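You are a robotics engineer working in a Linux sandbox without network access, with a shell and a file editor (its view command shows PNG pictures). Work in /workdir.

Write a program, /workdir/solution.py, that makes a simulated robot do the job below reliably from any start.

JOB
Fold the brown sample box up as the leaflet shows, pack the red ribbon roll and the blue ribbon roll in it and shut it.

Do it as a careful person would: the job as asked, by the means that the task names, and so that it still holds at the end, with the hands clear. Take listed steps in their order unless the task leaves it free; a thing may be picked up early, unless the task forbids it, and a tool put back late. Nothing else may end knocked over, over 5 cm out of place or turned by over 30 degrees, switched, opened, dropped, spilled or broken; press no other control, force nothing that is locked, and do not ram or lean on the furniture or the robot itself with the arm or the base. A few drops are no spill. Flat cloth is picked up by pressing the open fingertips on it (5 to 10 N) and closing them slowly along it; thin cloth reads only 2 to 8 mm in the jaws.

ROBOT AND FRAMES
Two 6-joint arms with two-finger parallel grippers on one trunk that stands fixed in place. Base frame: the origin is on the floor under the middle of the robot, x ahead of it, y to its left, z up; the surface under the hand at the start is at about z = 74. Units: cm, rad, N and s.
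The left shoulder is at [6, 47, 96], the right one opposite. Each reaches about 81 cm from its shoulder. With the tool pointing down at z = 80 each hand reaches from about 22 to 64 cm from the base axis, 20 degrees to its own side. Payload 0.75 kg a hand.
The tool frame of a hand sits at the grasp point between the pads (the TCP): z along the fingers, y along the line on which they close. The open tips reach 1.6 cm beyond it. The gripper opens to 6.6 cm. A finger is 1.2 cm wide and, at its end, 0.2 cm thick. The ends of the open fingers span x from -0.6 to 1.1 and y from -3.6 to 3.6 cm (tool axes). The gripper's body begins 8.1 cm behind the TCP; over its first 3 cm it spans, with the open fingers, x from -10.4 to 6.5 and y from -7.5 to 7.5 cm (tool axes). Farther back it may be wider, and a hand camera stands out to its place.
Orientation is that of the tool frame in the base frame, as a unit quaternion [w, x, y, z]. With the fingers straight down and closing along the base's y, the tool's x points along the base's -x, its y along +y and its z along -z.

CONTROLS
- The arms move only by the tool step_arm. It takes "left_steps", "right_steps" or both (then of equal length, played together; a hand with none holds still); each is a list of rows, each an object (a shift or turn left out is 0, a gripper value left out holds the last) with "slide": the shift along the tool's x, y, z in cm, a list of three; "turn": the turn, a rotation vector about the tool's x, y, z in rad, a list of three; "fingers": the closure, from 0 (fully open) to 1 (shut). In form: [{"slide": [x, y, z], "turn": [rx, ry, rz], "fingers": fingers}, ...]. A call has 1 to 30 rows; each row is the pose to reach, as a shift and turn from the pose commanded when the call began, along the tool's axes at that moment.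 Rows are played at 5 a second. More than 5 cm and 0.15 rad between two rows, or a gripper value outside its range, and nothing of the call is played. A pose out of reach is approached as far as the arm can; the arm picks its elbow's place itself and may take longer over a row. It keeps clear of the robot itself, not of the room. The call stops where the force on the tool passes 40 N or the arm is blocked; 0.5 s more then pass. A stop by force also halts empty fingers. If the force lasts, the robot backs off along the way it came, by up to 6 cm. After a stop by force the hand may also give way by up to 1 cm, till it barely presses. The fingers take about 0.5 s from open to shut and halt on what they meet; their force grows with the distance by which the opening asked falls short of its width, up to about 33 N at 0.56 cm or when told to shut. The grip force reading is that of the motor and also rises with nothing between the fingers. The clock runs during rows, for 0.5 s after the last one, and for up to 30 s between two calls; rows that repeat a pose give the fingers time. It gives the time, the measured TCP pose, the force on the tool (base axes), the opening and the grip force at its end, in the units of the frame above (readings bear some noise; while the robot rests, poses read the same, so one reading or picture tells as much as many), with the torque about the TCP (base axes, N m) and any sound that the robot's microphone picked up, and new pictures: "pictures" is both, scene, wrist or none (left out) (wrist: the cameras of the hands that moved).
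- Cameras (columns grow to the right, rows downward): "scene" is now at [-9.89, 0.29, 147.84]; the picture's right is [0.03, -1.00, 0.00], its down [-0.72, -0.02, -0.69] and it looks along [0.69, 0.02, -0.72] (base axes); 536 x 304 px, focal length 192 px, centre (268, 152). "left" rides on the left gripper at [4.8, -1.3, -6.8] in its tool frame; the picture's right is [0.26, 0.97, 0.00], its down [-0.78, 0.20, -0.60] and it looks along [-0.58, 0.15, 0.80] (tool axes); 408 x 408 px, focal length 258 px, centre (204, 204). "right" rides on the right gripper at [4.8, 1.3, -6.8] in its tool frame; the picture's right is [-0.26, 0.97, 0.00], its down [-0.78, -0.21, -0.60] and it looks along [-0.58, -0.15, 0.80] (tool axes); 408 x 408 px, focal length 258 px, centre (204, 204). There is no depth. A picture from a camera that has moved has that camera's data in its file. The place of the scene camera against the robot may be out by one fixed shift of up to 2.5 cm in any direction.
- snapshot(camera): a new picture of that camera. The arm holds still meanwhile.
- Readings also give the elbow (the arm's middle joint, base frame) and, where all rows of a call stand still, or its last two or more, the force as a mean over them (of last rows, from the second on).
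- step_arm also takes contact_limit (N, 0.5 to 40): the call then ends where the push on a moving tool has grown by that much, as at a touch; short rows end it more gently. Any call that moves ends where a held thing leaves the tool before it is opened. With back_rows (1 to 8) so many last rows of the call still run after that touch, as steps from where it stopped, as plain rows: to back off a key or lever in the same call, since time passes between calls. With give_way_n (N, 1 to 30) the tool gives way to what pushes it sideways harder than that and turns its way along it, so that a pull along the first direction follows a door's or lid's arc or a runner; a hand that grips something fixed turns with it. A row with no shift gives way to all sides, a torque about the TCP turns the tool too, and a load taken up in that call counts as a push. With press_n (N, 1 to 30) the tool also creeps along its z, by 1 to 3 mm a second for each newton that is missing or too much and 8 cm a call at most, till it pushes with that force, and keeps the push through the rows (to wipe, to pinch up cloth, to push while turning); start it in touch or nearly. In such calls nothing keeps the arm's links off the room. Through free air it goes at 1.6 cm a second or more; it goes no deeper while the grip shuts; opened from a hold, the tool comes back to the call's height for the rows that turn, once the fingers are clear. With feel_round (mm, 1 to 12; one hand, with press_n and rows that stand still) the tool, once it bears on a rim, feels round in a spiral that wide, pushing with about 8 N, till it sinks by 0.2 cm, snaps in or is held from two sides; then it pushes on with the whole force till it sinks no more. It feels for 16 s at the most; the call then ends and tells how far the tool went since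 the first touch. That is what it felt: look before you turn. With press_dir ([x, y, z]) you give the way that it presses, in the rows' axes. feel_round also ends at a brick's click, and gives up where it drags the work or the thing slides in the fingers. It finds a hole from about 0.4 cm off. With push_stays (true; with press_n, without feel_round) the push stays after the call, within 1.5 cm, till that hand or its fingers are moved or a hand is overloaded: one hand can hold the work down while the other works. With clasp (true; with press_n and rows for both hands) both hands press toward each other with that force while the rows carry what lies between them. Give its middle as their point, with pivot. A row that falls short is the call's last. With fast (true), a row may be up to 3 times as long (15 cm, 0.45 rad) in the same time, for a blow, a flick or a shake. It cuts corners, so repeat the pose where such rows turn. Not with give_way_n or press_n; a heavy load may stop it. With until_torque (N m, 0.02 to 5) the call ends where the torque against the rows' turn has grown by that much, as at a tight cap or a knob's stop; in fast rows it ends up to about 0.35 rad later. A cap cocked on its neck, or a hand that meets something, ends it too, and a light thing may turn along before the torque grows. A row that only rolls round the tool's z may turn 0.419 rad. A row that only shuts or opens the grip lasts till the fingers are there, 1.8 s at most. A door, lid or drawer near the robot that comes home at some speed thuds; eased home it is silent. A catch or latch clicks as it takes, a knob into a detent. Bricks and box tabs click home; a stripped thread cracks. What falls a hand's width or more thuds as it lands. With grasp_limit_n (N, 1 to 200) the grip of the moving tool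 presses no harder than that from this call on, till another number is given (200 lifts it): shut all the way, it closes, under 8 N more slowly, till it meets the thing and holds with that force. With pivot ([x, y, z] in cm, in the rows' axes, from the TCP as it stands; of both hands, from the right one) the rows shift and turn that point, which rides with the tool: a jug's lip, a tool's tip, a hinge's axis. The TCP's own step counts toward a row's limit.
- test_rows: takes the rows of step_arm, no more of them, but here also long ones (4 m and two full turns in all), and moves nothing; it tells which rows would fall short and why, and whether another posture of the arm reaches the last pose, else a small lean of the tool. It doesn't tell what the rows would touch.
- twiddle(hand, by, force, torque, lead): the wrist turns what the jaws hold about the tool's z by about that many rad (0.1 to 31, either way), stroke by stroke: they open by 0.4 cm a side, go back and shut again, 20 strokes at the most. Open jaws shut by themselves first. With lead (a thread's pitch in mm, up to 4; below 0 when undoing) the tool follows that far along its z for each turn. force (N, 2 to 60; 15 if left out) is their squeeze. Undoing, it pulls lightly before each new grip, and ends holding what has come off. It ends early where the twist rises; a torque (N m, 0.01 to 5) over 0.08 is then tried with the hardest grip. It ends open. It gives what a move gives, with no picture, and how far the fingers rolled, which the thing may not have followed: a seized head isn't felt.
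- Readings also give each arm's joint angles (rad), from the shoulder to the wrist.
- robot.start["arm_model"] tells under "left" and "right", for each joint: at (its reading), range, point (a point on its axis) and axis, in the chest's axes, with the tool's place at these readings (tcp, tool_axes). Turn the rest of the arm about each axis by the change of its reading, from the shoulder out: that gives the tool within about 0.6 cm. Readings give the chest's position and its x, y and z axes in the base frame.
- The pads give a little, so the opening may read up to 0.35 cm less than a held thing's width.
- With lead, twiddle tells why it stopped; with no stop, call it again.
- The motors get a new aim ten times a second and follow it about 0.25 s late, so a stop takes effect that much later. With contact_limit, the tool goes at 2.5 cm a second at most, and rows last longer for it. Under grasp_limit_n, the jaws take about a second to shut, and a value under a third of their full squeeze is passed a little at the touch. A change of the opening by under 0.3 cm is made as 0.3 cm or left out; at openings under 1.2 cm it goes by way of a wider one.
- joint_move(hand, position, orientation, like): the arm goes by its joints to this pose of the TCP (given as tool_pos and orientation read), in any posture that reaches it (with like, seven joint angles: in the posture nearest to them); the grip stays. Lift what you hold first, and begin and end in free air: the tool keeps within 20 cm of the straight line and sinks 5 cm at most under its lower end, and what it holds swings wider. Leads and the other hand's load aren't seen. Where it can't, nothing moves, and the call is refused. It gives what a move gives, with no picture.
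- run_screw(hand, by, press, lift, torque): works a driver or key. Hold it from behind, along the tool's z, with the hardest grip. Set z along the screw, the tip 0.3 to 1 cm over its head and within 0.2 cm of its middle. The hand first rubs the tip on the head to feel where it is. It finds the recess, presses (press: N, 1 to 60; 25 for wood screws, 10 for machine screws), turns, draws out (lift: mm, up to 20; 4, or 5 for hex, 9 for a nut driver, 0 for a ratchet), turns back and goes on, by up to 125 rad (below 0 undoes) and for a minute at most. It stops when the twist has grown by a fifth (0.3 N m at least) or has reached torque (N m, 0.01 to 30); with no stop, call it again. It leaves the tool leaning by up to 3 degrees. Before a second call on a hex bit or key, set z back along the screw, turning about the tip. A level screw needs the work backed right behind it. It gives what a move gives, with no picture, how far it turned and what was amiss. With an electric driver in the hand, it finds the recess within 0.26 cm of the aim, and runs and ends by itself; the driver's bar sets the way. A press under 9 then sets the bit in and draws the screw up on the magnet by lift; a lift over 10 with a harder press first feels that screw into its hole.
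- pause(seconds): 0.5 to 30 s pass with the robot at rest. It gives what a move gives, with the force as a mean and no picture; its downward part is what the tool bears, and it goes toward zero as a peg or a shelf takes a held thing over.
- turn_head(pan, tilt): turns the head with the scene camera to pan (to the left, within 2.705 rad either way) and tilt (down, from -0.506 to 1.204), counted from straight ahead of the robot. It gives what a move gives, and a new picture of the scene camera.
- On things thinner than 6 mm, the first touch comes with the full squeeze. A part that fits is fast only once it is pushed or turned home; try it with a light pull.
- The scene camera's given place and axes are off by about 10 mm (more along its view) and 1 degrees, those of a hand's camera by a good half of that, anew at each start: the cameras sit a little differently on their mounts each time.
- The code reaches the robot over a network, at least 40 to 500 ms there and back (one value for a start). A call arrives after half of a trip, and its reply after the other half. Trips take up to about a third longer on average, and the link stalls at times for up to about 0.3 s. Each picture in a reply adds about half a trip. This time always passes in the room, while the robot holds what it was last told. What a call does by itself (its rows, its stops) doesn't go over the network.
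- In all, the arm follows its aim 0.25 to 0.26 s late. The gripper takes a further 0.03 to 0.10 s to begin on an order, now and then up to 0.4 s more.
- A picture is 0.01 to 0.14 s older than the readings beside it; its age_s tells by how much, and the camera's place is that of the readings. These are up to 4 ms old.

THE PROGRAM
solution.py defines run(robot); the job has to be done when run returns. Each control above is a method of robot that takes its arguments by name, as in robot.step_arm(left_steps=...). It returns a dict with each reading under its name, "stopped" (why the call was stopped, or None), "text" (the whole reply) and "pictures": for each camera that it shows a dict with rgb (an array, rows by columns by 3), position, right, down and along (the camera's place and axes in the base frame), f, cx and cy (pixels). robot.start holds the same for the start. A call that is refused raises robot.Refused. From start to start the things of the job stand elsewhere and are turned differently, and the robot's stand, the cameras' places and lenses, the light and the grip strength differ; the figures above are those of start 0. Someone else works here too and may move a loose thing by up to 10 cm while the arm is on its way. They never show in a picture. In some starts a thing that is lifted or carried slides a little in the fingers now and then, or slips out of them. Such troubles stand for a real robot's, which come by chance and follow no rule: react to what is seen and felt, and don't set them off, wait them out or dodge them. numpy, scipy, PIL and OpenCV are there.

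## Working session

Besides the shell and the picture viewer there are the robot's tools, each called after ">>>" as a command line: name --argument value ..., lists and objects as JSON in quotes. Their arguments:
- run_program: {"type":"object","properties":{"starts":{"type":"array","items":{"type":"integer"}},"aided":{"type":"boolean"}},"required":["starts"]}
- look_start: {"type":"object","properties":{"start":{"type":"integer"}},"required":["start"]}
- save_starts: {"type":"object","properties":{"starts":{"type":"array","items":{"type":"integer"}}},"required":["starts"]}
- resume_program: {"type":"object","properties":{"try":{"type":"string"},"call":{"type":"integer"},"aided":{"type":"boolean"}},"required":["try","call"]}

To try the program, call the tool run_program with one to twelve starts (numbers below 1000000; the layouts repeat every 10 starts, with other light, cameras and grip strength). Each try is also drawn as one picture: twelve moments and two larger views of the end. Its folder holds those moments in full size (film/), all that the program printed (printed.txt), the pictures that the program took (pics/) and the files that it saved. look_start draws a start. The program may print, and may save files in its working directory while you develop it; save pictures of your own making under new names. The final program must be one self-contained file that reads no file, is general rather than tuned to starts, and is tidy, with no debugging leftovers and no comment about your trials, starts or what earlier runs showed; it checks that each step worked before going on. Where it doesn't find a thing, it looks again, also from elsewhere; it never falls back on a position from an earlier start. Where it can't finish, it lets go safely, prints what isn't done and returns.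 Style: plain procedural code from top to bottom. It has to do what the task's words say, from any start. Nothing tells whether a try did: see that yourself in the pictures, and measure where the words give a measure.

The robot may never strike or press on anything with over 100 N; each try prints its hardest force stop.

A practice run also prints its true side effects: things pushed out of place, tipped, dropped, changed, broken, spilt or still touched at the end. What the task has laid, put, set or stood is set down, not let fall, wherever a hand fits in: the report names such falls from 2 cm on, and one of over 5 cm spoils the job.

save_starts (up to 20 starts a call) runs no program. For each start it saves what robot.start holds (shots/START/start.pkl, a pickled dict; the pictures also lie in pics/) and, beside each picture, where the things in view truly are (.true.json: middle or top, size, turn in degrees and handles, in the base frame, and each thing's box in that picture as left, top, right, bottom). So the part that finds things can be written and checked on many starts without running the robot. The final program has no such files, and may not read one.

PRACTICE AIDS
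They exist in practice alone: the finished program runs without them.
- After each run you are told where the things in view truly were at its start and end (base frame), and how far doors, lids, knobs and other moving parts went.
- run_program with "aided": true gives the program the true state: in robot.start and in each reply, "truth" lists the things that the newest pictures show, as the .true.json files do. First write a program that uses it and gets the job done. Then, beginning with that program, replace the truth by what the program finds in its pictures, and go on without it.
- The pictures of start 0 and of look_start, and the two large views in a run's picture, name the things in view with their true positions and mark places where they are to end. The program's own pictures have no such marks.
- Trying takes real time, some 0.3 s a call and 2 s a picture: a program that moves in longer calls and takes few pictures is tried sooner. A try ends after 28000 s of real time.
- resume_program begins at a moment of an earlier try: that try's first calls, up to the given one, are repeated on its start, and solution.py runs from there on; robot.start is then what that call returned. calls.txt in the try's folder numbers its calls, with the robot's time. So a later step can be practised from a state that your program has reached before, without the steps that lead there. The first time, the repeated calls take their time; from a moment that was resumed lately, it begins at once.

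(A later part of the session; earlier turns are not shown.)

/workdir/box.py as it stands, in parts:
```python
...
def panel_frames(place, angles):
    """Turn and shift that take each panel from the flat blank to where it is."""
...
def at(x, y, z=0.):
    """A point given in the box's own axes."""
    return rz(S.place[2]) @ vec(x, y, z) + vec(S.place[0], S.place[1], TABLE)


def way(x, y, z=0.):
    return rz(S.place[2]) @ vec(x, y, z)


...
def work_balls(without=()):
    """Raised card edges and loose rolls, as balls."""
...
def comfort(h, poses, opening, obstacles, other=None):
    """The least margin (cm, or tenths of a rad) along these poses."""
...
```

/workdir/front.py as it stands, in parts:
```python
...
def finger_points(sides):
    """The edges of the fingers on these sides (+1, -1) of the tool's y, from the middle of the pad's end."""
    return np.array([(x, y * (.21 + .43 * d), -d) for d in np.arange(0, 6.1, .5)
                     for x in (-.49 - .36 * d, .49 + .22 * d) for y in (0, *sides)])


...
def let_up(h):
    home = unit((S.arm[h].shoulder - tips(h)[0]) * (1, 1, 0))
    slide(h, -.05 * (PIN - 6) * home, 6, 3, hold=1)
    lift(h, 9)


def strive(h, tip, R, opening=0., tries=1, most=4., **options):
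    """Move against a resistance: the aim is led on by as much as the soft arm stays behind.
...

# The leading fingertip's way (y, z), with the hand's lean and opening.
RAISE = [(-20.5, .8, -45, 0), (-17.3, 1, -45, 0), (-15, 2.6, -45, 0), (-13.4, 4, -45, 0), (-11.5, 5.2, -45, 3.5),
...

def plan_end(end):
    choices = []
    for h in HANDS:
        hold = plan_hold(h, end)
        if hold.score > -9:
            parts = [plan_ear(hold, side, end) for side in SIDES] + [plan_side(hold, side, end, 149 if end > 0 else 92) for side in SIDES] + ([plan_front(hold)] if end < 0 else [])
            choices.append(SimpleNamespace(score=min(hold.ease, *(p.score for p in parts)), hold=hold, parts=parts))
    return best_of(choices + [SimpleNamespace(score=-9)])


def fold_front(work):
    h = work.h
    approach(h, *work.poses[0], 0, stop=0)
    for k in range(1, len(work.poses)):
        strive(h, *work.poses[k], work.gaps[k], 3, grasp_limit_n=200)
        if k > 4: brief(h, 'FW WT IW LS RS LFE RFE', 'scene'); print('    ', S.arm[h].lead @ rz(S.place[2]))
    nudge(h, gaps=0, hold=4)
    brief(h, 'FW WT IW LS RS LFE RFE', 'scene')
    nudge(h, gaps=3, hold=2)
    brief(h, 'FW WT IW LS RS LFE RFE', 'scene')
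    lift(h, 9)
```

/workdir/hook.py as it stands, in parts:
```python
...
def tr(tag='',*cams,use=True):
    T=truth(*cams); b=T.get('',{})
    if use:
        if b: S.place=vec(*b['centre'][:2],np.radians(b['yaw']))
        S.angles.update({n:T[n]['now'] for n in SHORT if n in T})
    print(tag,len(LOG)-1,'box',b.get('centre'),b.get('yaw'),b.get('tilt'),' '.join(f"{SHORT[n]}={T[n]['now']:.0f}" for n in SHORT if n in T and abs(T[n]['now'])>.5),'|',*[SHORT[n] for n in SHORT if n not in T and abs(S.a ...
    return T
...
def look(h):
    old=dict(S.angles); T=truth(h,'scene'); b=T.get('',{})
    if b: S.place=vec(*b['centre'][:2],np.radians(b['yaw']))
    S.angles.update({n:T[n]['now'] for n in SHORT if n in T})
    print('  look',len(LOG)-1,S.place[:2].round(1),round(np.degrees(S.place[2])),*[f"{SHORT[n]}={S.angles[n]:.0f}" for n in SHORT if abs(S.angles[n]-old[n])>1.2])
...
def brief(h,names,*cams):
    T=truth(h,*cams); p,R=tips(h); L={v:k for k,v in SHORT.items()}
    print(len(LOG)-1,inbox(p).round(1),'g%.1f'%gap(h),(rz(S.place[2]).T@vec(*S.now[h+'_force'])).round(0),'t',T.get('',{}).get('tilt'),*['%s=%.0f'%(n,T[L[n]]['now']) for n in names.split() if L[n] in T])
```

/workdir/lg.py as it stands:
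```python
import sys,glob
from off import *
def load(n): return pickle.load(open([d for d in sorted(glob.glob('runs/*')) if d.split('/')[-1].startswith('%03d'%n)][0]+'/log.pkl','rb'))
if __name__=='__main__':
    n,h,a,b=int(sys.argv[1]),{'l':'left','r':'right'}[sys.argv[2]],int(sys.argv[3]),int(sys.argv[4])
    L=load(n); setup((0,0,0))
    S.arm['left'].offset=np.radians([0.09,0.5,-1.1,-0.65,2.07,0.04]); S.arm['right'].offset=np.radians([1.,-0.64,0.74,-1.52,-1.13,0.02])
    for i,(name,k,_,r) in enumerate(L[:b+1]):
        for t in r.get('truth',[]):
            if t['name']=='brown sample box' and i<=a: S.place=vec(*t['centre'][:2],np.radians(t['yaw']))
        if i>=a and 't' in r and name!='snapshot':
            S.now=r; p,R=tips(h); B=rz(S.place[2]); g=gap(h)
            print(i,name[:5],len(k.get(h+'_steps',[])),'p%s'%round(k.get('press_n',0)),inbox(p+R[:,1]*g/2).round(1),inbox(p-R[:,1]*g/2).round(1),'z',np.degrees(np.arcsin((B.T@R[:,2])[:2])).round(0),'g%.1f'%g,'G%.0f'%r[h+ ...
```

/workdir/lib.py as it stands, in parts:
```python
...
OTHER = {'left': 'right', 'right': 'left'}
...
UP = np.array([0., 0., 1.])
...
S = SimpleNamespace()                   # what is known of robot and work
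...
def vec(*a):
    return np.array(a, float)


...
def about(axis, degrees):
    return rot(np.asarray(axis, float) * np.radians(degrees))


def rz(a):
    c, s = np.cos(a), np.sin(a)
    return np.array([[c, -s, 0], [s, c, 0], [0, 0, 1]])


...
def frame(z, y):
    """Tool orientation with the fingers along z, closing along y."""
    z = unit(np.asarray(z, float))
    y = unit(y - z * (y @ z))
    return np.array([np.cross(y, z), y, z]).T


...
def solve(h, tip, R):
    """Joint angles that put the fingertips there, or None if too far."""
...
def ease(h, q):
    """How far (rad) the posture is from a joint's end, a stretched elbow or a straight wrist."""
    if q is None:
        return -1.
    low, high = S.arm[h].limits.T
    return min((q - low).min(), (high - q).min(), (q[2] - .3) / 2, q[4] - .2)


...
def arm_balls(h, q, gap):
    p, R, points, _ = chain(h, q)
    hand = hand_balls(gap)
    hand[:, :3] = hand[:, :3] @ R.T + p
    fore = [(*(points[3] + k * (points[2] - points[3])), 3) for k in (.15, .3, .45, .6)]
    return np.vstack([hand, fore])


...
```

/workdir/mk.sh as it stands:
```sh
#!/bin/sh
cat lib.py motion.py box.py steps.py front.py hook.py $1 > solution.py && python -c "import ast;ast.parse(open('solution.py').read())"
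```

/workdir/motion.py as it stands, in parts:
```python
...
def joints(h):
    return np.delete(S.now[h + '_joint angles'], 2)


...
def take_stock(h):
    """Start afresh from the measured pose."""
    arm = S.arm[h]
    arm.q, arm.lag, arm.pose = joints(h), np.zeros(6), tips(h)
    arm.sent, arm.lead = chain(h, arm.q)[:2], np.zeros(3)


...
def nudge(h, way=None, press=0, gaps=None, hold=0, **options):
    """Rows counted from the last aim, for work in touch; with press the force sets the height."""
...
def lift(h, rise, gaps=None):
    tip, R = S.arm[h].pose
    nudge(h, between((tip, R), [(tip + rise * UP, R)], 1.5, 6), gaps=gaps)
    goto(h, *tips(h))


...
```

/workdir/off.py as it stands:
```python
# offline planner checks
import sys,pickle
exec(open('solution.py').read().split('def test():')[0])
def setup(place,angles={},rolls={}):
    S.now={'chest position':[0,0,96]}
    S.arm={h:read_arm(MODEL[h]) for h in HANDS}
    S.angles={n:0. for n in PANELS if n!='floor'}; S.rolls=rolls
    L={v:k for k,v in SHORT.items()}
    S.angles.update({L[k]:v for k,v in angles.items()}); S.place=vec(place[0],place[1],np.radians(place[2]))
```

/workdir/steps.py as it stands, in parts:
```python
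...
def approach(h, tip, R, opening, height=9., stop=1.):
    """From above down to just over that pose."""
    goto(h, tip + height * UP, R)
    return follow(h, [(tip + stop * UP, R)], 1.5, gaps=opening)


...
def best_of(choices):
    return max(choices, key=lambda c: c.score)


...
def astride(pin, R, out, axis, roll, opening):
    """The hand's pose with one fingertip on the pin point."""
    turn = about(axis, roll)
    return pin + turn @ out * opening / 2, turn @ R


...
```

>>> resume_program --try "041_start1" --call 347 --aided true

```text
start 1: the program ran to its end; ended at 815 s after 188 calls; force stops 0; side effects: none; picture: runs/047_start1/film.png
truly, at the start (base frame, cm): brown sample box middle [45.9, 3.9, 74.1], turned -178.0 degrees; ribbon roll middle [35.3, 30.0, 74.9], turned -91.0 degrees; brown sample box inside top [45.9, 3.8, 74.3], turned -178.0 degrees; ribbon roll middle [47.2, 32.2, 74.9], turned -73.0 degrees; brown sample box right front ear middle [35.4, 14.3, 74.1], turned to -0.0 degrees (shut 90.0, open 0.0); brown sample box inner wall middle [45.3, 20.1, 74.1], turned to 0.0 degrees (shut 90.0, open 0.0); brown sample box wall top middle [45.4, 17.3, 74.1], turned to -0.0 degrees (shut 90.0, open 0.0); brown sample box front wall middle [45.5, 14.6, 74.1], turned to -0.0 degrees (shut 90.0, open 0.0); brown sample box lid flap middle [47.2, -26.4, 74.1], turned to 0.0 degrees (shut 90.0, open 0.0); brown sample box right side middle [35.8, 3.5, 74.1], turned to -0.0 degrees (shut 90.0, open 0.0); brown sample box left front ear middle [55.6, 15.1, 74.1], turned to -0.0 degrees (shut 90.0, open 0.0); loom cam middle [45.8, -99.5, 74.6], turned 25.0 degrees
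truly, at the end (base frame, cm): brown sample box middle [38.4, -2.7, 74.1], turned -179.0 degrees; ribbon roll middle [35.3, 30.0, 74.9], turned -91.0 degrees; brown sample box inside top [38.4, -2.9, 74.3], turned -179.0 degrees; ribbon roll middle [47.2, 32.2, 74.9], turned -73.0 degrees; brown sample box inner wall middle [38.2, 8.9, 80.8], turned to 42.3 degrees (shut 90.0, open 0.0); brown sample box wall top middle [38.2, 8.8, 78.1], turned to 1.3 degrees (shut 90.0, open 0.0); brown sample box right back ear middle [33.3, -11.0, 76.9], turned to 82.5 degrees (shut 90.0, open 0.0); brown sample box left back ear middle [43.8, -10.9, 77.0], turned to 81.0 degrees (shut 90.0, open 0.0); brown sample box left front ear middle [43.4, 5.6, 77.0], turned to 82.2 degrees (shut 90.0, open 0.0); brown sample box front wall middle [38.2, 7.0, 76.0], turned to 49.3 degrees (shut 90.0, open 0.0); brown sample box back wall middle [38.6, -13.4, 74.1], turned to 0.0 degrees (shut 90.0, open 0.0); brown sample box right front ear middle [33.1, 5.5, 77.0], turned to 80.8 degrees (shut 90.0, open 0.0); brown sample box right side middle [30.4, -2.9, 76.6], turned to 82.4 degrees (shut 90.0, open 0.0); brown sample box left side middle [46.4, -2.6, 76.6], turned to 81.8 degrees (shut 90.0, open 0.0); brown sample box lid middle [38.7, -23.5, 74.1], turned to -0.0 degrees (shut 90.0, open 0.0); brown sample box right lid wing middle [29.6, -23.9, 74.2], turned to 0.2 degrees (shut 90.0, open 0.0)
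truly, parts that move: brown sample box right front ear turns from 90 (shut) to 0 (open) degrees: -0 at the start, -25.7 to 150 on the way, 80.8 at the end; brown sample box inner wall turns from 90 (shut) to 0 (open) degrees: 0 at the start, 0 to 90.6 on the way, 42.3 at the end; brown sample box wall top turns from 90 (shut) to 0 (open) degrees: -0 at the start, -11.1 to 14 on the way, 1.3 at the end; brown sample box front wall turns from 90 (shut) to 0 (open) degrees: -0 at the start, -0 to 80.2 on the way, 49.3 at the end; brown sample box lid flap turns from 90 (shut) to 0 (open) degrees: 0 at the start, 0 to 0 on the way, 0 at the end; brown sample box right side turns from 90 (shut) to 0 (open) degrees: -0 at the start, -0 to 92 on the way, 82.4 at the end; brown sample box left front ear turns from 90 (shut) to 0 (open) degrees: -0 at the start, -8.6 to 155.4 on the way, 82.2 at the end; brown sample box left side turns from 90 (shut) to 0 (open) degrees: 84.4 at the start, 78.9 to 92 on the way, 81.8 at the end

13 [ 3.8 11.5  1.4] g3.0 [7. 4. 3.] t 0 LS=84 RS=86 LFE=-9 RFE=-25 LBE=-9 RBE=44
16 [ 2.8 10.6  1.3] g3.0 [6. 4. 2.] t 0 LS=84 RS=88 LFE=-9 RFE=-25 LBE=-8 RBE=66
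19 [2.3 9.1 1.4] g2.0 [6. 6. 3.] t 0 LS=84 RS=91 LFE=-9 RFE=-25 RBE=91
22 [2.9 7.6 1.5] g0.7 [6. 6. 2.] t 0 LS=84 RS=88 LFE=-8 RFE=-25 RBE=115
25 [3.5 6.  1.6] g0.0 [6. 6. 2.] t 0 LS=84 RS=87 LFE=-8 RFE=-25 RBE=132
28 [4.4 4.5 1.5] g0.0 [5. 7. 3.] t 0 LS=84 RS=86 LFE=-8 RFE=-25 RBE=151
30 [4.4 4.5 1.5] g0.0 [5. 7. 3.] t 0 LS=84 RS=86 LFE=-8 RFE=-25 RBE=151
  look 37 [38.6 -3.3] -180 RS=79 RBE=83
(15, 14, -22, 1, 0)
49 [-5.4  4.   1.7] g0.0 [6. 6. 2.] t 0 LS=80 RS=79 LFE=-8 RFE=-25 LBE=153
  look 56 [38.7 -3.4] -180 LS=80 LBE=81
0.2 right (20, 40, np.float64(-0.9))
  look 69 [38.5 -2.6] -179
(15, 6, -8, 1, np.float64(0.9))
81 [ 5.2 -4.2  1.9] g0.0 [ 5. -8.  3.] t 0 LS=80 RS=81 LFE=-8 RFE=150 RBE=83
  look 88 [38.6 -2.5] -179 RFE=80
(25, 14, -8, -1, np.float64(0.0))
100 [-5.5 -4.   1.8] g0.0 [ 6. -7.  3.] t 0 LS=80 RS=79 LFE=155 RBE=83
  look 107 [38.6 -2.4] -179 LFE=82
(10, 0, 1)
113 [ 8.5 -3.5  3.7] g0.0 [ 6. -8.  2.] t 0 LS=79 RS=92 RFE=80 RBE=82
  look 118 [38.7 -2.4] -179 RS=90
(10, 15, 1)
126 [-9.1 -3.9  3.8] g0.0 [-9.  7. -4.] t 0 LS=92 RS=90 RBE=82
  look 131 [38.7 -2.4] -179 LS=84
145 [  0.2 -11.3   3.9] g6.5 [ 7. -5.  2.] t 0 FW=16 WT=-0 IW=47 LS=84 RS=86 LFE=82 RFE=80
     [0.3  0.32 0.04]
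149 [-0.  -9.4  5.2] g6.6 [-0. -3. -5.] t 0 FW=42 WT=0 IW=47 LS=84 RS=85 LFE=82 RFE=81
     [0.3  0.55 0.27]
152 [-0.1 -8.   5.1] g6.6 [ 8. -8.  0.] t 0 FW=53 WT=0 IW=47 LS=84 RS=83
     [0.3  0.55 0.27]
155 [-0.3 -7.4  4.1] g5.6 [  8. -11.   2.] t 0 FW=62 IW=47 LS=83 RS=83
     [0.39 0.66 0.27]
160 [-0.4 -6.8  3.3] g4.1 [-8.  2. -1.] t 0 FW=80 WT=-2 IW=38 LS=82 RS=82
     [0.71 0.91 0.27]
STOP 161 step_arm stopped in row 2 (left hand): the held thing left the tool; the commanded pose is now the measured one
165 [-0.4 -7.3  2.9] g3.1 [ 1. -4.  2.] t 0 WT=-2 IW=33 LS=82 RS=82
     [1.04 1.69 0.27]
170 [-0.5 -7.5  2.6] g1.9 [-8.  2.  7.] t 0 IW=27 LS=82 RS=82
     [ 1.82  2.05 -0.09]
STOP 171 step_arm stopped in row 2 (left hand): the held thing left the tool; the commanded pose is now the measured one
175 [-0.6 -8.2  2.7] g1.0 [-5.  1.  7.] t 0 IW=24 LS=82 RS=82
     [ 2.9   2.32 -1.49]
178 [-0.7 -8.1  2.8] g0.5 [ 5. -9.  6.] t 0 WT=-11 IW=21 LS=82 RS=82
181 [-0.5 -8.1  2.5] g3.0 [-1. -3.  3.] t 0 FW=75 WT=1 IW=33 LS=82 RS=82 LFE=87 RFE=87
  look 188 [38.4 -2.7] -179 LS=82 RS=82 RFE=81 FW=49 WT=1 IW=42
```

```bash
cd /workdir; python lg.py 47 l 132 146; grep -n "RAISE\|path" runs/037_start1/solution.py | head; grep -n "FW=" runs/037_start1/printed.txt | head -8 | cut -c1-150
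```

```text
132 joint 0 p0 [  0.1 -20.5   9.8] [  0.1 -20.5   9.8] z [20. 42.] g0.0 G15 F [-7.  3. -4.] 
133 step_ 6 p0 [ -0.2 -20.4   0.8] [ -0.2 -20.4   0.8] z [20. 42.] g0.0 G15 F [ 5. -3.  5.] 
134 step_ 6 p0 [ -0.2 -17.4   0.9] [ -0.2 -17.4   0.9] z [20. 41.] g0.0 G16 F [ 7. -5.  4.] 
135 step_ 5 p0 [ -0.3 -15.4   2.7] [ -0.3 -15.4   2.7] z [20. 42.] g0.0 G16 F [ 1. -4. -2.] 
136 step_ 1 p0 [ -0.4 -15.    2.9] [ -0.4 -15.    2.9] z [19. 42.] g0.0 G16 F [ 3. -4.  0.] 
137 step_ 4 p0 [ -0.5 -14.1   3.7] [ -0.5 -14.1   3.7] z [19. 41.] g0.0 G15 F [-0. -5. -4.] 
138 step_ 2 p0 [ -0.5 -13.4   3.9] [ -0.5 -13.4   3.9] z [19. 42.] g0.0 G16 F [ 3. -8. -1.] 
139 step_ 2 p0 [ -0.5 -13.9   2.8] [ -0.5 -11.5   5.2] z [19. 42.] g3.4 G0 F [ 4. -9.  4.] 
140 step_ 1 p0 [ -0.1 -13.9   2.8] [ -0.2 -11.5   5.2] z [19. 42.] g3.4 G0 F [-8.  0. -3.] 
141 step_ 3 p0 [  0.6 -13.3   1.5] [ 0.5 -8.6  6.1] z [20. 42.] g6.6 G1 F [ 6. -6.  2.] 
142 step_ 1 p0 [  0.5 -13.2   1.6] [ 0.6 -8.6  6.2] z [20. 41.] g6.5 G0 F [ 7. -4.  2.] 
143 step_ 1 p0 [  0.2 -13.5   1.6] [ 0.2 -8.9  6.2] z [20. 41.] g6.5 G0 F [ 7. -5.  2.] 
146 step_ 5 p0 [  0.  -12.1   2.8] [ 0.  -7.1  7.1] z [20. 38.] g6.6 G2 F [-0. -5. -5.] 
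540:    def trace(path, press, hold=0):
543:        poses = [astride(point, R, out, axis, roll + lead, g) for roll, g in path]
544:        return nudge(h, poses, press, [g for _, g in path], hold)
603:    path = [first] + [behind(a, 3.2, .4) for a in np.linspace(angle, furthest, 8)]
608:            for point in path:
655:    """The best match of a working hand's path and a hold for the other hand."""
684:RAISE = [(-20.5, .8, -45, 0), (-17.3, 1, -45, 0), (-15, 2.6, -45, 0), (-13.4, 4, -45, 0), (-11.5, 5.2, -45, 3.5),
692:    path = RAISE + ROLL_OVER
699:                poses = [astride(at(0, y, z), R, -inward, axis, lean, g) for y, z, lean, g in path]
701:                works.append(SimpleNamespace(score=score, h=h, poses=poses, gaps=[p[3] for p in path], info=(tilt, flip)))
5:29 [ -0.1 -11.    4.2] g6.5 [ 3. -7.  6.] t 0 FW=86 WT=4 IW=34 LS=68 RS=68 LFE=88 RFE=88
7:33 [-0.1 -8.6  5.2] g6.5 [ 1. -3. -3.] t 0 FW=96 WT=6 IW=41 LS=68 RS=68 LFE=105
9:36 [-0.  -7.8  4.9] g6.5 [  3. -12.   7.] t 0 FW=98 WT=11 IW=51 LS=70 RS=70 LFE=115
11:41 [-0.4 -6.5  4.8] g5.6 [ -1. -18.  32.] t 0 FW=99 WT=24 IW=47 LS=72 RS=72 LFE=124
14:44 [-0.4 -5.9  5.2] g4.0 [-2.  1.  4.] t 0 FW=98 WT=24 IW=50 LS=73 RS=72 LFE=126
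16:49 [ 0.8 -7.9  1.1] g3.1 [-4.  9. -4.] t 0 FW=59 WT=37 IW=118 LS=60 RS=62 LFE=129 RFE=130
20:56 [-0.4 -7.6  2.1] g0.9 [  4. -14.   0.] t 3 FW=85 WT=36 IW=143 LS=62 RS=64 LFE=114 RFE=114
22:59 [-0.1 -7.6  2.1] g0.6 [  3. -12.   1.] t 3 FW=87 WT=36 IW=145 LS=62 RS=64 LFE=104 RFE=104
```

```bash
cd /workdir && tail -9 runs/047_start1/calls.txt && python - <<'E'
s=open('front.py').read()
a=s.index('# The leading fingertip'); b=s.index('def plan_end')
s=s[:a]+'''# Front wall, wall top and inner wall as they go over, with the hand's lean and opening.
ROLL_OVER = [(80, 0, 52, -45, 6), (90, 5, 60, -42, 6.5), (90, 15, 80, -36, 6.5), (90, 35, 90, -28, 5.6),
             (90, 55, 95, -18, 4), (90, 70, 98, -8, 2.2), (90, 85, 95, 0, 1.1)]
FRONT = 'front wall', 'wall top', 'inner wall'


def plan_front(hold):
    """One finger pushes the inner wall up, over and down; the other comes down outside the front wall."""
    h, now = OTHER[hold.h], (*(S.angles[name] for name in FRONT), -45, 0)
    path, points = [now, now, np.add(now, ROLL_OVER[0]) / 2] + ROLL_OVER, []
    for k, state in enumerate(path):
        R, p = panel_frames(S.place, {**S.angles, **dict(zip(FRONT, state))})['inner wall']
        points.append(p + R @ vec(0, -16.4 if k < 3 else -16.9, -2.5 if k == 0 else -.2))
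    obstacles, choices = work_balls(FRONT), []
    inward, axis = way(0, 1), way(-1, 0)
    for tilt in range(-30, 31, 10):
        for flip in (1, -1):
            R = about(inward, tilt) @ frame(-UP, flip * inward)
            poses = [astride(point, R, -inward, axis, *state[3:]) for point, state in zip(points, path)]
            score = min(comfort(h, poses, 2, obstacles, hold.balls), 1.5) - (tilt / 60) ** 2
            choices.append(SimpleNamespace(score=score, h=h, poses=poses, gaps=[p[4] for p in path], info=(tilt, flip)))
    return best_of(choices)


'''+s[b:]
s=s.replace("if k > 4: brief(h, 'FW WT IW LS RS LFE RFE', 'scene'); print('    ', S.arm[h].lead @ rz(S.place[2]))","if k > 2: brief(h, 'FW WT IW LS RS LFE RFE', 'scene', OTHER[h])")
s=s.replace("brief(h, 'FW WT IW LS RS LFE RFE', 'scene')","brief(h, 'FW WT IW LS RS LFE RFE', 'scene', OTHER[h])")
open('front.py','w').write(s)
E
cat > x5.py <<'E'
ALL='LS RS LFE RFE LBE RBE'
def test():
    S.rolls={1:vec(35.3,30),2:vec(47.2,32.2)}
    tr('start','left','right','scene')
    hold=SimpleNamespace(h='right',balls=arm_balls('right',joints('right'),0)); h='left'
    p=plan_front(hold); print(p.score,p.info)
    fold_front(p)
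    look(h)
E
./mk.sh x5.py
```

```text
527 806.3 s snapshot
528 806.6 s snapshot
529 808.6 s step_arm
530 809.6 s joint_move
531 811.2 s step_arm
532 813.1 s step_arm
533 814.0 s joint_move
534 814.3 s snapshot
535 814.6 s snapshot
```

>>> resume_program --try "047_start1" --call 530 --aided true

```text
start 1: the program ran to its end; ended at 848 s after 50 calls; force stops 0; side effects: wj box is still touched; picture: runs/048_start1/film.png
truly, at the start (base frame, cm): brown sample box middle [45.9, 3.9, 74.1], turned -178.0 degrees; ribbon roll middle [35.3, 30.0, 74.9], turned -91.0 degrees; brown sample box inside top [45.9, 3.8, 74.3], turned -178.0 degrees; ribbon roll middle [47.2, 32.2, 74.9], turned -73.0 degrees; brown sample box right front ear middle [35.4, 14.3, 74.1], turned to -0.0 degrees (shut 90.0, open 0.0); brown sample box inner wall middle [45.3, 20.1, 74.1], turned to 0.0 degrees (shut 90.0, open 0.0); brown sample box wall top middle [45.4, 17.3, 74.1], turned to -0.0 degrees (shut 90.0, open 0.0); brown sample box front wall middle [45.5, 14.6, 74.1], turned to -0.0 degrees (shut 90.0, open 0.0); brown sample box lid flap middle [47.2, -26.4, 74.1], turned to 0.0 degrees (shut 90.0, open 0.0); brown sample box right side middle [35.8, 3.5, 74.1], turned to -0.0 degrees (shut 90.0, open 0.0); brown sample box left front ear middle [55.6, 15.1, 74.1], turned to -0.0 degrees (shut 90.0, open 0.0); loom cam middle [45.8, -99.5, 74.6], turned 25.0 degrees
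truly, at the end (base frame, cm): brown sample box middle [38.7, -2.1, 74.1], turned -179.0 degrees; ribbon roll middle [35.3, 30.0, 74.9], turned -91.0 degrees; brown sample box inside top [38.7, -2.3, 74.3], turned -179.0 degrees; ribbon roll middle [47.2, 32.2, 74.9], turned -73.0 degrees; brown sample box back wall middle [39.0, -12.7, 74.2], turned to 0.5 degrees (shut 90.0, open 0.0); brown sample box right back ear middle [33.9, -10.4, 76.7], turned to 82.4 degrees (shut 90.0, open 0.0); brown sample box inner wall middle [38.5, 7.0, 79.7], turned to 71.7 degrees (shut 90.0, open 0.0); brown sample box wall top middle [38.5, 9.1, 78.4], turned to 30.6 degrees (shut 90.0, open 0.0); brown sample box right side middle [31.0, -2.3, 76.6], turned to 87.8 degrees (shut 90.0, open 0.0); brown sample box left side middle [46.6, -1.9, 76.6], turned to 84.9 degrees (shut 90.0, open 0.0); brown sample box front wall middle [38.5, 7.6, 76.1], turned to 52.0 degrees (shut 90.0, open 0.0); brown sample box lid middle [39.2, -22.8, 74.2], turned to -0.5 degrees (shut 90.0, open 0.0); brown sample box right lid wing middle [30.2, -23.3, 74.2], turned to 0.2 degrees (shut 90.0, open 0.0); brown sample box left lid wing middle [48.3, -22.9, 74.2], turned to 0.1 degrees (shut 90.0, open 0.0); brown sample box lid flap middle [39.5, -32.4, 74.2], turned to 0.0 degrees (shut 90.0, open 0.0); box leaflet middle [75.4, 0.4, 87.3], turned -85.0 degrees
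truly, parts that move: brown sample box right front ear turns from 90 (shut) to 0 (open) degrees: -0 at the start, -25.7 to 150 on the way, 86.4 at the end; brown sample box inner wall turns from 90 (shut) to 0 (open) degrees: 0 at the start, 0 to 122.7 on the way, 71.7 at the end; brown sample box wall top turns from 90 (shut) to 0 (open) degrees: -0 at the start, -11.1 to 58.3 on the way, 30.6 at the end; brown sample box front wall turns from 90 (shut) to 0 (open) degrees: -0 at the start, -0 to 90.6 on the way, 52 at the end; brown sample box lid flap turns from 90 (shut) to 0 (open) degrees: 0 at the start, 0 to 0 on the way, 0 at the end; brown sample box right side turns from 90 (shut) to 0 (open) degrees: -0 at the start, -0 to 92 on the way, 87.8 at the end; brown sample box left front ear turns from 90 (shut) to 0 (open) degrees: -0 at the start, -8.6 to 155.4 on the way, 86.1 at the end; brown sample box left side turns from 90 (shut) to 0 (open) degrees: 84.4 at the start, 78.9 to 92 on the way, 84.9 at the end
start 3 box [38.8, -2.3, 74.1] -179.0 0 LS=82 RS=82 LFE=82 RFE=81 LBE=81 RBE=82 FW=50 WT=1 IW=42 |
1.4690028185527324 (-10, -1)
11 [-0.2 -9.5  6.1] g6.0 [ 6. -6.  3.] t 0 FW=74 WT=3 IW=58 LS=81 RS=82
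15 [-0.3 -7.9  5.2] g6.3 [ 5. -5.  3.] t 0 FW=83 WT=5 IW=69 LS=81 RS=82
19 [-0.3 -7.5  4. ] g6.3 [ 5. -5.  4.] t 0 FW=87 WT=8 IW=86 LS=81 RS=82
23 [-0.2 -7.4  3.1] g5.7 [ 4. -5.  5.] t 0 FW=89 WT=10 IW=105 LS=82 RS=82
29 [-0.3 -7.2  2.7] g4.2 [-9. 13.  4.] t 0 FW=89 WT=20 IW=114 LS=84 RS=84
33 [-0.3 -7.4  2.5] g2.4 [ 2.  3. 14.] t 0 FW=90 WT=41 IW=121 LS=86 RS=86
STOP 34 step_arm stopped in row 2 (left hand): the held thing left the tool; the commanded pose is now the measured one
38 [ 0.1 -7.9  2. ] g1.4 [-6.  9. -4.] t 0 FW=90 WT=52 IW=119 LS=88 RS=88
42 [ 0.1 -8.1  2.3] g0.8 [-5.  6. -0.] t 0 FW=91 WT=58 IW=121 LS=88 RS=88
46 [ 0.1 -7.8  2.5] g3.0 [-4.  6. -2.] t 0 FW=88 WT=46 IW=107 LS=88 RS=88
  look 50 [38.7 -2.1] -179 LS=85 RS=88 FW=52 WT=31 IW=72
```

```bash
cd /workdir; sed -n 566,574p runs/048_start1/calls.txt; cat > x5.py <<'E'
ALL='FW WT IW LS RS'
def test():
    tr('start','left','right','scene'); h='left'; S.arm[h].gap=0
    for f in (10,20,30,30):
        nudge(h,press=f,hold=4,gaps=0)
        brief(h,ALL,'scene','right')
    nudge(h,gaps=3,hold=2)
    brief(h,ALL,'scene','right')
E
./mk.sh x5.py
```

```text
566 838.5 s snapshot
567 838.8 s snapshot
568 839.1 s snapshot
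569 841.0 s step_arm
570 841.2 s snapshot
571 841.5 s snapshot
572 841.9 s snapshot
573 843.5 s step_arm
574 843.8 s snapshot
```

>>> resume_program --try "048_start1" --call 569 --aided true

```text
start 1: the program ran to its end; ended at 856 s after 23 calls; force stops 1, the hardest at 40 N; side effects: wj box is still touched; wj box inner is still touched; picture: runs/049_start1/film.png
truly, at the start (base frame, cm): brown sample box middle [45.9, 3.9, 74.1], turned -178.0 degrees; ribbon roll middle [35.3, 30.0, 74.9], turned -91.0 degrees; brown sample box inside top [45.9, 3.8, 74.3], turned -178.0 degrees; ribbon roll middle [47.2, 32.2, 74.9], turned -73.0 degrees; brown sample box right front ear middle [35.4, 14.3, 74.1], turned to -0.0 degrees (shut 90.0, open 0.0); brown sample box inner wall middle [45.3, 20.1, 74.1], turned to 0.0 degrees (shut 90.0, open 0.0); brown sample box wall top middle [45.4, 17.3, 74.1], turned to -0.0 degrees (shut 90.0, open 0.0); brown sample box front wall middle [45.5, 14.6, 74.1], turned to -0.0 degrees (shut 90.0, open 0.0); brown sample box lid flap middle [47.2, -26.4, 74.1], turned to 0.0 degrees (shut 90.0, open 0.0); brown sample box right side middle [35.8, 3.5, 74.1], turned to -0.0 degrees (shut 90.0, open 0.0); brown sample box left front ear middle [55.6, 15.1, 74.1], turned to -0.0 degrees (shut 90.0, open 0.0); loom cam middle [45.8, -99.5, 74.6], turned 25.0 degrees
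truly, at the end (base frame, cm): brown sample box middle [39.2, -2.6, 74.1], turned -179.0 degrees; ribbon roll middle [35.3, 30.0, 74.9], turned -91.0 degrees; brown sample box inside top [39.2, -2.8, 74.3], turned -179.0 degrees; ribbon roll middle [47.2, 32.2, 74.9], turned -73.0 degrees; brown sample box front wall middle [39.0, 5.6, 76.6], turned to 89.3 degrees (shut 90.0, open 0.0); brown sample box inner wall middle [39.1, 4.4, 77.2], turned to 112.8 degrees (shut 90.0, open 0.0); brown sample box wall top middle [39.1, 5.3, 79.3], turned to 51.2 degrees (shut 90.0, open 0.0); brown sample box back wall middle [39.4, -13.2, 74.1], turned to 0.0 degrees (shut 90.0, open 0.0); brown sample box right back ear middle [34.3, -10.9, 76.7], turned to 82.5 degrees (shut 90.0, open 0.0); brown sample box right side middle [31.5, -2.8, 76.6], turned to 88.0 degrees (shut 90.0, open 0.0); brown sample box left side middle [46.9, -2.5, 76.6], turned to 87.9 degrees (shut 90.0, open 0.0); brown sample box lid middle [39.6, -23.3, 74.2], turned to -0.0 degrees (shut 90.0, open 0.0); brown sample box right lid wing middle [30.5, -23.8, 74.2], turned to 0.1 degrees (shut 90.0, open 0.0); brown sample box left lid wing middle [48.7, -23.5, 74.2], turned to 0.1 degrees (shut 90.0, open 0.0); brown sample box lid flap middle [39.7, -33.0, 74.2], turned to 0.0 degrees (shut 90.0, open 0.0); box leaflet middle [75.4, 0.4, 87.3], turned -85.0 degrees
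truly, parts that move: brown sample box right front ear turns from 90 (shut) to 0 (open) degrees: -0 at the start, -0 to 90.9 on the way, 90 at the end; brown sample box inner wall turns from 90 (shut) to 0 (open) degrees: 0 at the start, 0 to 122.7 on the way, 112.8 at the end; brown sample box wall top turns from 90 (shut) to 0 (open) degrees: -0 at the start, -0 to 60.3 on the way, 51.2 at the end; brown sample box front wall turns from 90 (shut) to 0 (open) degrees: -0 at the start, -0 to 90.6 on the way, 89.3 at the end; brown sample box lid flap turns from 90 (shut) to 0 (open) degrees: 0 at the start, 0 to 0 on the way, 0 at the end; brown sample box right side turns from 90 (shut) to 0 (open) degrees: -0 at the start, -0 to 88 on the way, 88 at the end; brown sample box left front ear turns from 90 (shut) to 0 (open) degrees: -0 at the start, -0 to 90.9 on the way, 90 at the end; brown sample box back wall turns from 90 (shut) to 0 (open) degrees: 0.3 at the start, -0 to 0.5 on the way, 0 at the end
start 3 box [38.7, -2.1, 74.1] -179.0 0 LS=88 RS=88 RBE=82 FW=91 WT=58 IW=121 |
7 [-0.1 -7.9  2.2] g0.8 [ 4. -8. 15.] t 0 FW=90 WT=59 IW=120 LS=88 RS=88
11 [-0.1 -7.8  2.2] g0.8 [ 12. -15.  23.] t 0 FW=90 WT=60 IW=120 LS=88 RS=88
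STOP 12 step_arm stopped in row 5 (left hand): the force on the tool passed its limit at 40 N (the readings are from after the stop); the commanded pose is now the measured one
15 [-0.1 -7.8  2.3] g0.8 [ 4. -3.  1.] t 0 FW=90 WT=60 IW=119 LS=88 RS=88
19 [-0.4 -7.4  2.1] g0.8 [ 11. -15.  26.] t 0 FW=90 WT=60 IW=119 LS=88 RS=88
23 [-0.5 -7.2  0.3] g3.0 [-2.  1.  5.] t 0 FW=89 WT=51 IW=113 LS=88 RS=88
```

```bash
cd /workdir; cat > x5.py <<'E'
ALL='FW WT IW LS RS'
def test():
    tr('start','left','right','scene'); h='left'; S.arm[h].gap=.9
    inward, axis = way(0, 1), way(-1, 0)
    R=about(inward,-10)@frame(-UP,-inward)
    def pose(lean,g,d,off=.1):
        turn=about(axis,lean)
        return astride(at(0,-7.45,5.6)+turn@(-d*UP+off*inward),R,-inward,axis,lean,g)
    path=[(-15,2,2.6),(-30,2.6,2),(-45,3.1,1.5)]
    for lean,g,d in path: strive(h,*pose(lean,g,d),g,2)
    brief(h,ALL,'scene','right')
    for f in (8,16,23,30):
        nudge(h,press=f,hold=4)
        brief(h,ALL,'scene','right')
    nudge(h,press=3,hold=4)
    brief(h,ALL,'scene','right')
    take_stock(h)
    for lean,g,d in path[1::-1]+[(0,1.1,3.2)]: strive(h,*pose(lean,g,d,0),g,2)
    brief(h,ALL,'scene','right')
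    nudge(h,gaps=0,hold=4)
    brief(h,ALL,'scene','right')
    nudge(h,gaps=3,hold=2)
    brief(h,ALL,'scene','right')
E
./mk.sh x5.py
```

```text
(no output)
```

>>> resume_program --try "048_start1" --call 569 --aided true

```text
start 1: the program ran to its end; ended at 879 s after 46 calls; force stops 1, the hardest at 40 N; side effects: wj box inner is still touched; picture: runs/050_start1/film.png
truly, at the start (base frame, cm): brown sample box middle [45.9, 3.9, 74.1], turned -178.0 degrees; ribbon roll middle [35.3, 30.0, 74.9], turned -91.0 degrees; brown sample box inside top [45.9, 3.8, 74.3], turned -178.0 degrees; ribbon roll middle [47.2, 32.2, 74.9], turned -73.0 degrees; brown sample box right front ear middle [35.4, 14.3, 74.1], turned to -0.0 degrees (shut 90.0, open 0.0); brown sample box inner wall middle [45.3, 20.1, 74.1], turned to 0.0 degrees (shut 90.0, open 0.0); brown sample box wall top middle [45.4, 17.3, 74.1], turned to -0.0 degrees (shut 90.0, open 0.0); brown sample box front wall middle [45.5, 14.6, 74.1], turned to -0.0 degrees (shut 90.0, open 0.0); brown sample box lid flap middle [47.2, -26.4, 74.1], turned to 0.0 degrees (shut 90.0, open 0.0); brown sample box right side middle [35.8, 3.5, 74.1], turned to -0.0 degrees (shut 90.0, open 0.0); brown sample box left front ear middle [55.6, 15.1, 74.1], turned to -0.0 degrees (shut 90.0, open 0.0); loom cam middle [45.8, -99.5, 74.6], turned 25.0 degrees
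truly, at the end (base frame, cm): brown sample box middle [39.1, -1.4, 74.2], turned -178.0 degrees; ribbon roll middle [35.3, 30.0, 74.9], turned -91.0 degrees; brown sample box inside top [39.1, -1.5, 74.3], turned -178.0 degrees; ribbon roll middle [47.2, 32.2, 74.9], turned -73.0 degrees; brown sample box inner wall middle [38.9, 5.2, 77.6], turned to 103.7 degrees (shut 90.0, open 0.0); brown sample box wall top middle [38.8, 6.8, 79.3], turned to 43.5 degrees (shut 90.0, open 0.0); brown sample box front wall middle [38.8, 6.9, 76.6], turned to 87.0 degrees (shut 90.0, open 0.0); brown sample box back wall middle [39.5, -12.0, 74.2], turned to -0.0 degrees (shut 90.0, open 0.0); brown sample box right back ear middle [34.4, -9.7, 76.6], turned to 82.6 degrees (shut 90.0, open 0.0); brown sample box right side middle [31.4, -1.6, 76.6], turned to 89.0 degrees (shut 90.0, open 0.0); brown sample box left side middle [46.8, -1.1, 76.6], turned to 88.6 degrees (shut 90.0, open 0.0); brown sample box lid middle [39.8, -22.1, 74.1], turned to 0.0 degrees (shut 90.0, open 0.0); brown sample box right lid wing middle [30.7, -22.7, 74.2], turned to 0.1 degrees (shut 90.0, open 0.0); brown sample box left lid wing middle [48.9, -22.1, 74.2], turned to 0.1 degrees (shut 90.0, open 0.0); brown sample box lid flap middle [40.1, -31.7, 74.2], turned to 0.0 degrees (shut 90.0, open 0.0); box leaflet middle [75.4, 0.4, 87.3], turned -85.0 degrees
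truly, parts that move: brown sample box right front ear turns from 90 (shut) to 0 (open) degrees: -0 at the start, -0 to -0 on the way, -0 at the end; brown sample box inner wall turns from 90 (shut) to 0 (open) degrees: 0 at the start, 0 to 122.1 on the way, 103.7 at the end; brown sample box wall top turns from 90 (shut) to 0 (open) degrees: -0 at the start, -0 to 58.3 on the way, 43.5 at the end; brown sample box front wall turns from 90 (shut) to 0 (open) degrees: -0 at the start, -0 to 90.6 on the way, 87 at the end; brown sample box lid flap turns from 90 (shut) to 0 (open) degrees: 0 at the start, 0 to 0 on the way, 0 at the end; brown sample box right side turns from 90 (shut) to 0 (open) degrees: -0 at the start, -0 to 89 on the way, 89 at the end; brown sample box left front ear turns from 90 (shut) to 0 (open) degrees: -0 at the start, -0 to -0 on the way, -0 at the end; brown sample box back wall turns from 90 (shut) to 0 (open) degrees: 0.5 at the start, -0.2 to 0.5 on the way, -0 at the end
start 3 box [38.7, -2.1, 74.1] -179.0 0 LS=88 RS=88 RBE=82 FW=91 WT=58 IW=121 |
11 [-0.3 -7.4  3.7] g2.9 [-2. -2.  4.] t 0 FW=84 WT=33 IW=93 LS=86 RS=88
15 [ 0.1 -7.4  2.9] g3.0 [ 2. -4.  9.] t 0 FW=87 WT=43 IW=100 LS=88 RS=88
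19 [ 0.1 -7.2  2.6] g3.2 [  6. -11.  19.] t 0 FW=87 WT=45 IW=99 LS=88 RS=88
23 [-0.  -7.2  2.5] g3.3 [ 10. -16.  25.] t 0 FW=87 WT=47 IW=98 LS=88 RS=88
STOP 24 step_arm stopped in row 4 (left hand): the force on the tool passed its limit at 40 N (the readings are from after the stop); the commanded pose is now the measured one
27 [-0.  -7.2  2.5] g3.4 [ 1. -1.  4.] t 0 FW=86 WT=48 IW=96 LS=88 RS=88
31 [-0.1 -7.1  2.5] g3.4 [ 3. -4.  9.] t 0 FW=86 WT=47 IW=96 LS=88 RS=88
STOP 32 step_arm stopped in row 5 (left hand): the held thing left the tool; the commanded pose is now the measured one
STOP 33 step_arm stopped in row 4 (left hand): the held thing left the tool; the commanded pose is now the measured one
STOP 35 step_arm stopped in row 4 (left hand): the held thing left the tool; the commanded pose is now the measured one
38 [-0.3 -8.   2.8] g0.8 [-4.  6.  1.] t 0 FW=90 WT=54 IW=122 LS=89 RS=89
42 [-0.1 -8.   2.8] g0.8 [-1.  1. -1.] t 0 FW=91 WT=58 IW=121 LS=89 RS=89
46 [-0.2 -7.9  2.8] g3.0 [-2.  2.  1.] t 0 FW=87 WT=44 IW=104 LS=89 RS=89
```

```bash
cd /workdir; python - <<'E'
s=open('front.py').read()
s=s.replace('def plan_end(','''def plan_seat(h, other):
    """Shut fingers laid across the top of the front wall from inside the box."""
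    obstacles, choices = work_balls(FRONT), []
    for x in (-4, -2.5, 2.5, 4):
        for swing_by in (-30, -15, 0, 15, 30):
            for lean in (40, 48):
                for turn in (0, 90, 180, 270):
                    R = about(UP, swing_by) @ about(way(-1, 0), lean) @ frame(-UP, about(UP, turn) @ way(0, 1))
                    under = finger_points((1, -1)) @ R.T
                    under = under[np.abs(under @ way(0, 1) - 1.5) < .5]
                    tip = at(x, -7.6, 5.6) - 1.5 * way(0, 1) - under[:, 2].min() * UP
                    score = min(comfort(h, [(tip, R), (tip + 4 * UP, R)], 0, obstacles, other), 1.5)
                    choices.append(SimpleNamespace(score=score - abs(swing_by) / 100 - turn % 180 / 400 - abs(lean - 48) / 50,
                                                   h=h, tip=tip, R=R, info=(x, swing_by, lean, turn)))
    return best_of(choices)


def plan_end(''')
open('front.py','w').write(s)
E
./mk.sh x5.py; cat > o1.py <<'E'
from off import *
for place in [(38.7,-2.1,-179),(42,0,180),(40,0,165),(40,0,195)]:
    setup(place,dict(LS=88,RS=88,FW=90,WT=58,IW=121,RFE=90,LFE=90,RBE=82,LBE=82))
    out=[]
    for x,tilt in ((3,20),(3,10),(-3,-20),(-3,-10)):
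        for flip in (1,-1):
            R=about(way(0,1),tilt)@frame(-UP,flip*way(0,1)); tip=at(x,-7.85,2.5)
            q=solve('left',tip,R)
            if q is None: continue
            p=plan_seat('right',arm_balls('left',q,1.5))
            out.append((x,tilt,flip,round(float(min(9,10*ease('left',q))),1),round(float(p.score),1),p.info))
    print(place,*sorted(out,key=lambda o:-min(o[3],o[4]))[:4],sep='\n  ')
E
python o1.py
```

```text
(38.7, -2.1, -179)
  (3, 20, 1, 5.4, 1.3, (-4, 15, 48, 180))
  (-3, -20, -1, 0.3, 0.6, (4, -15, 40, 0))
  (3, 10, 1, 5.1, 0.0, (-4, 15, 48, 180))
  (3, 20, -1, 5.4, -0.2, (-4, 15, 48, 180))
(42, 0, 180)
  (3, 20, 1, 5.4, 0.4, (-4, 0, 48, 180))
  (-3, -10, -1, 1.5, 0.0, (4, -15, 48, 0))
  (3, 20, -1, 5.4, -0.3, (-4, 15, 48, 0))
  (3, 10, 1, 5.1, -0.3, (-4, 15, 48, 0))
(40, 0, 165)
  (3, 20, 1, 4.0, 1.3, (-4, 15, 48, 180))
  (-3, -10, -1, 0.6, 0.3, (4, -30, 48, 0))
  (3, 10, 1, 5.4, 0.0, (-4, 15, 48, 180))
  (3, 20, -1, 4.2, -0.2, (-4, 30, 48, 0))
(40, 0, 195)
  (-3, -20, -1, 2.5, 1.0, (4, -15, 48, 180))
  (3, 20, 1, 5.2, 0.4, (-4, 0, 48, 180))
  (-3, -10, -1, 3.4, -0.1, (4, -30, 40, 0))
  (3, 20, -1, 5.3, -0.2, (4, 0, 40, 0))
```

```bash
cd /workdir && python - <<'E'
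s=open('front.py').read()
a=s.index("    h, now = OTHER[hold.h]"); b=s.index('def plan_seat')
s=s[:a]+'''    h, now = OTHER[hold.h], (*(S.angles[name] for name in FRONT), -45, 0)
    path, points = [now, now, np.add(now, ROLL_OVER[0]) / 2] + ROLL_OVER, []
    for k, state in enumerate(path):
        R, p = panel_frames(S.place, {**S.angles, **dict(zip(FRONT, state))})['inner wall']
        points.append(p + R @ vec(0, -16.4 if k < 3 else -16.9, -2.5 if k == 0 else -.2))
    obstacles, choices = work_balls(FRONT), []
    inward, axis = way(0, 1), way(-1, 0)
    for x, tilt in ((3, 28), (3, 20), (3, 10), (-3, -10), (-3, -20)):
        for flip in (1, -1):
            R = about(inward, tilt) @ frame(-UP, flip * inward)
            poses = [astride(point + way(x, 0), R, -inward, axis, *state[3:]) for point, state in zip(points, path)]
            score = min(comfort(h, poses, 2, obstacles, hold.balls), 1.5)
            if score > 0:
                seat = plan_seat(hold.h, arm_balls(h, solve(h, *poses[-1]), 1.5))
                choices.append(SimpleNamespace(score=min(score, seat.score) - (tilt / 90) ** 2, h=h, poses=poses, seat=seat,
                                               gaps=[p[4] for p in path], info=(x, tilt, flip, round(score, 1), seat.info)))
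    return best_of(choices + [SimpleNamespace(score=-9,info=())])


'''+s[b:]
a=s.index("def fold_front")
s=s[:a]+'''def fold_front(work):
    h, seat = work.h, work.seat
    approach(h, *work.poses[0], 0, stop=0)
    for k in range(1, len(work.poses)):
        strive(h, *work.poses[k], work.gaps[k], 2, 2, grasp_limit_n=200)
    brief(h, 'FW WT IW LS RS LFE RFE', 'scene', seat.h)
    let_up(seat.h)
    approach(seat.h, seat.tip, seat.R, 0, 5, .8)
    brief(seat.h, 'FW WT IW LS RS LFE RFE', 'scene', h)
    for force in (8, 16, 24, 30):
        nudge(seat.h, press=force, hold=5)
        brief(seat.h, 'FW WT IW LS RS LFE RFE', 'scene', h)
    nudge(seat.h, press=28, hold=2, push_stays=True)
    nudge(h, gaps=0, hold=4)
    brief(h, 'FW WT IW LS RS LFE RFE', 'scene', seat.h)
    nudge(h, gaps=3, hold=2)
    brief(h, 'FW WT IW LS RS LFE RFE', 'scene', seat.h)
    lift(seat.h, 6)
    brief(h, 'FW WT IW LS RS LFE RFE', 'scene', seat.h)
'''
s=s.replace("(90, 85, 95, 0, 1.1)]","(90, 85, 95, 0, 1.2)]")
open('front.py','w').write(s)
E
cat > x5.py <<'E'
def test():
    S.rolls={1:vec(35.3,30),2:vec(47.2,32.2)}
    tr('start','left','right','scene')
    hold=SimpleNamespace(h='right',balls=arm_balls('right',joints('right'),0)); h='left'
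    p=plan_front(hold); print(p.score,p.info)
    fold_front(p)
E
./mk.sh x5.py
```

```text
(no output)
```

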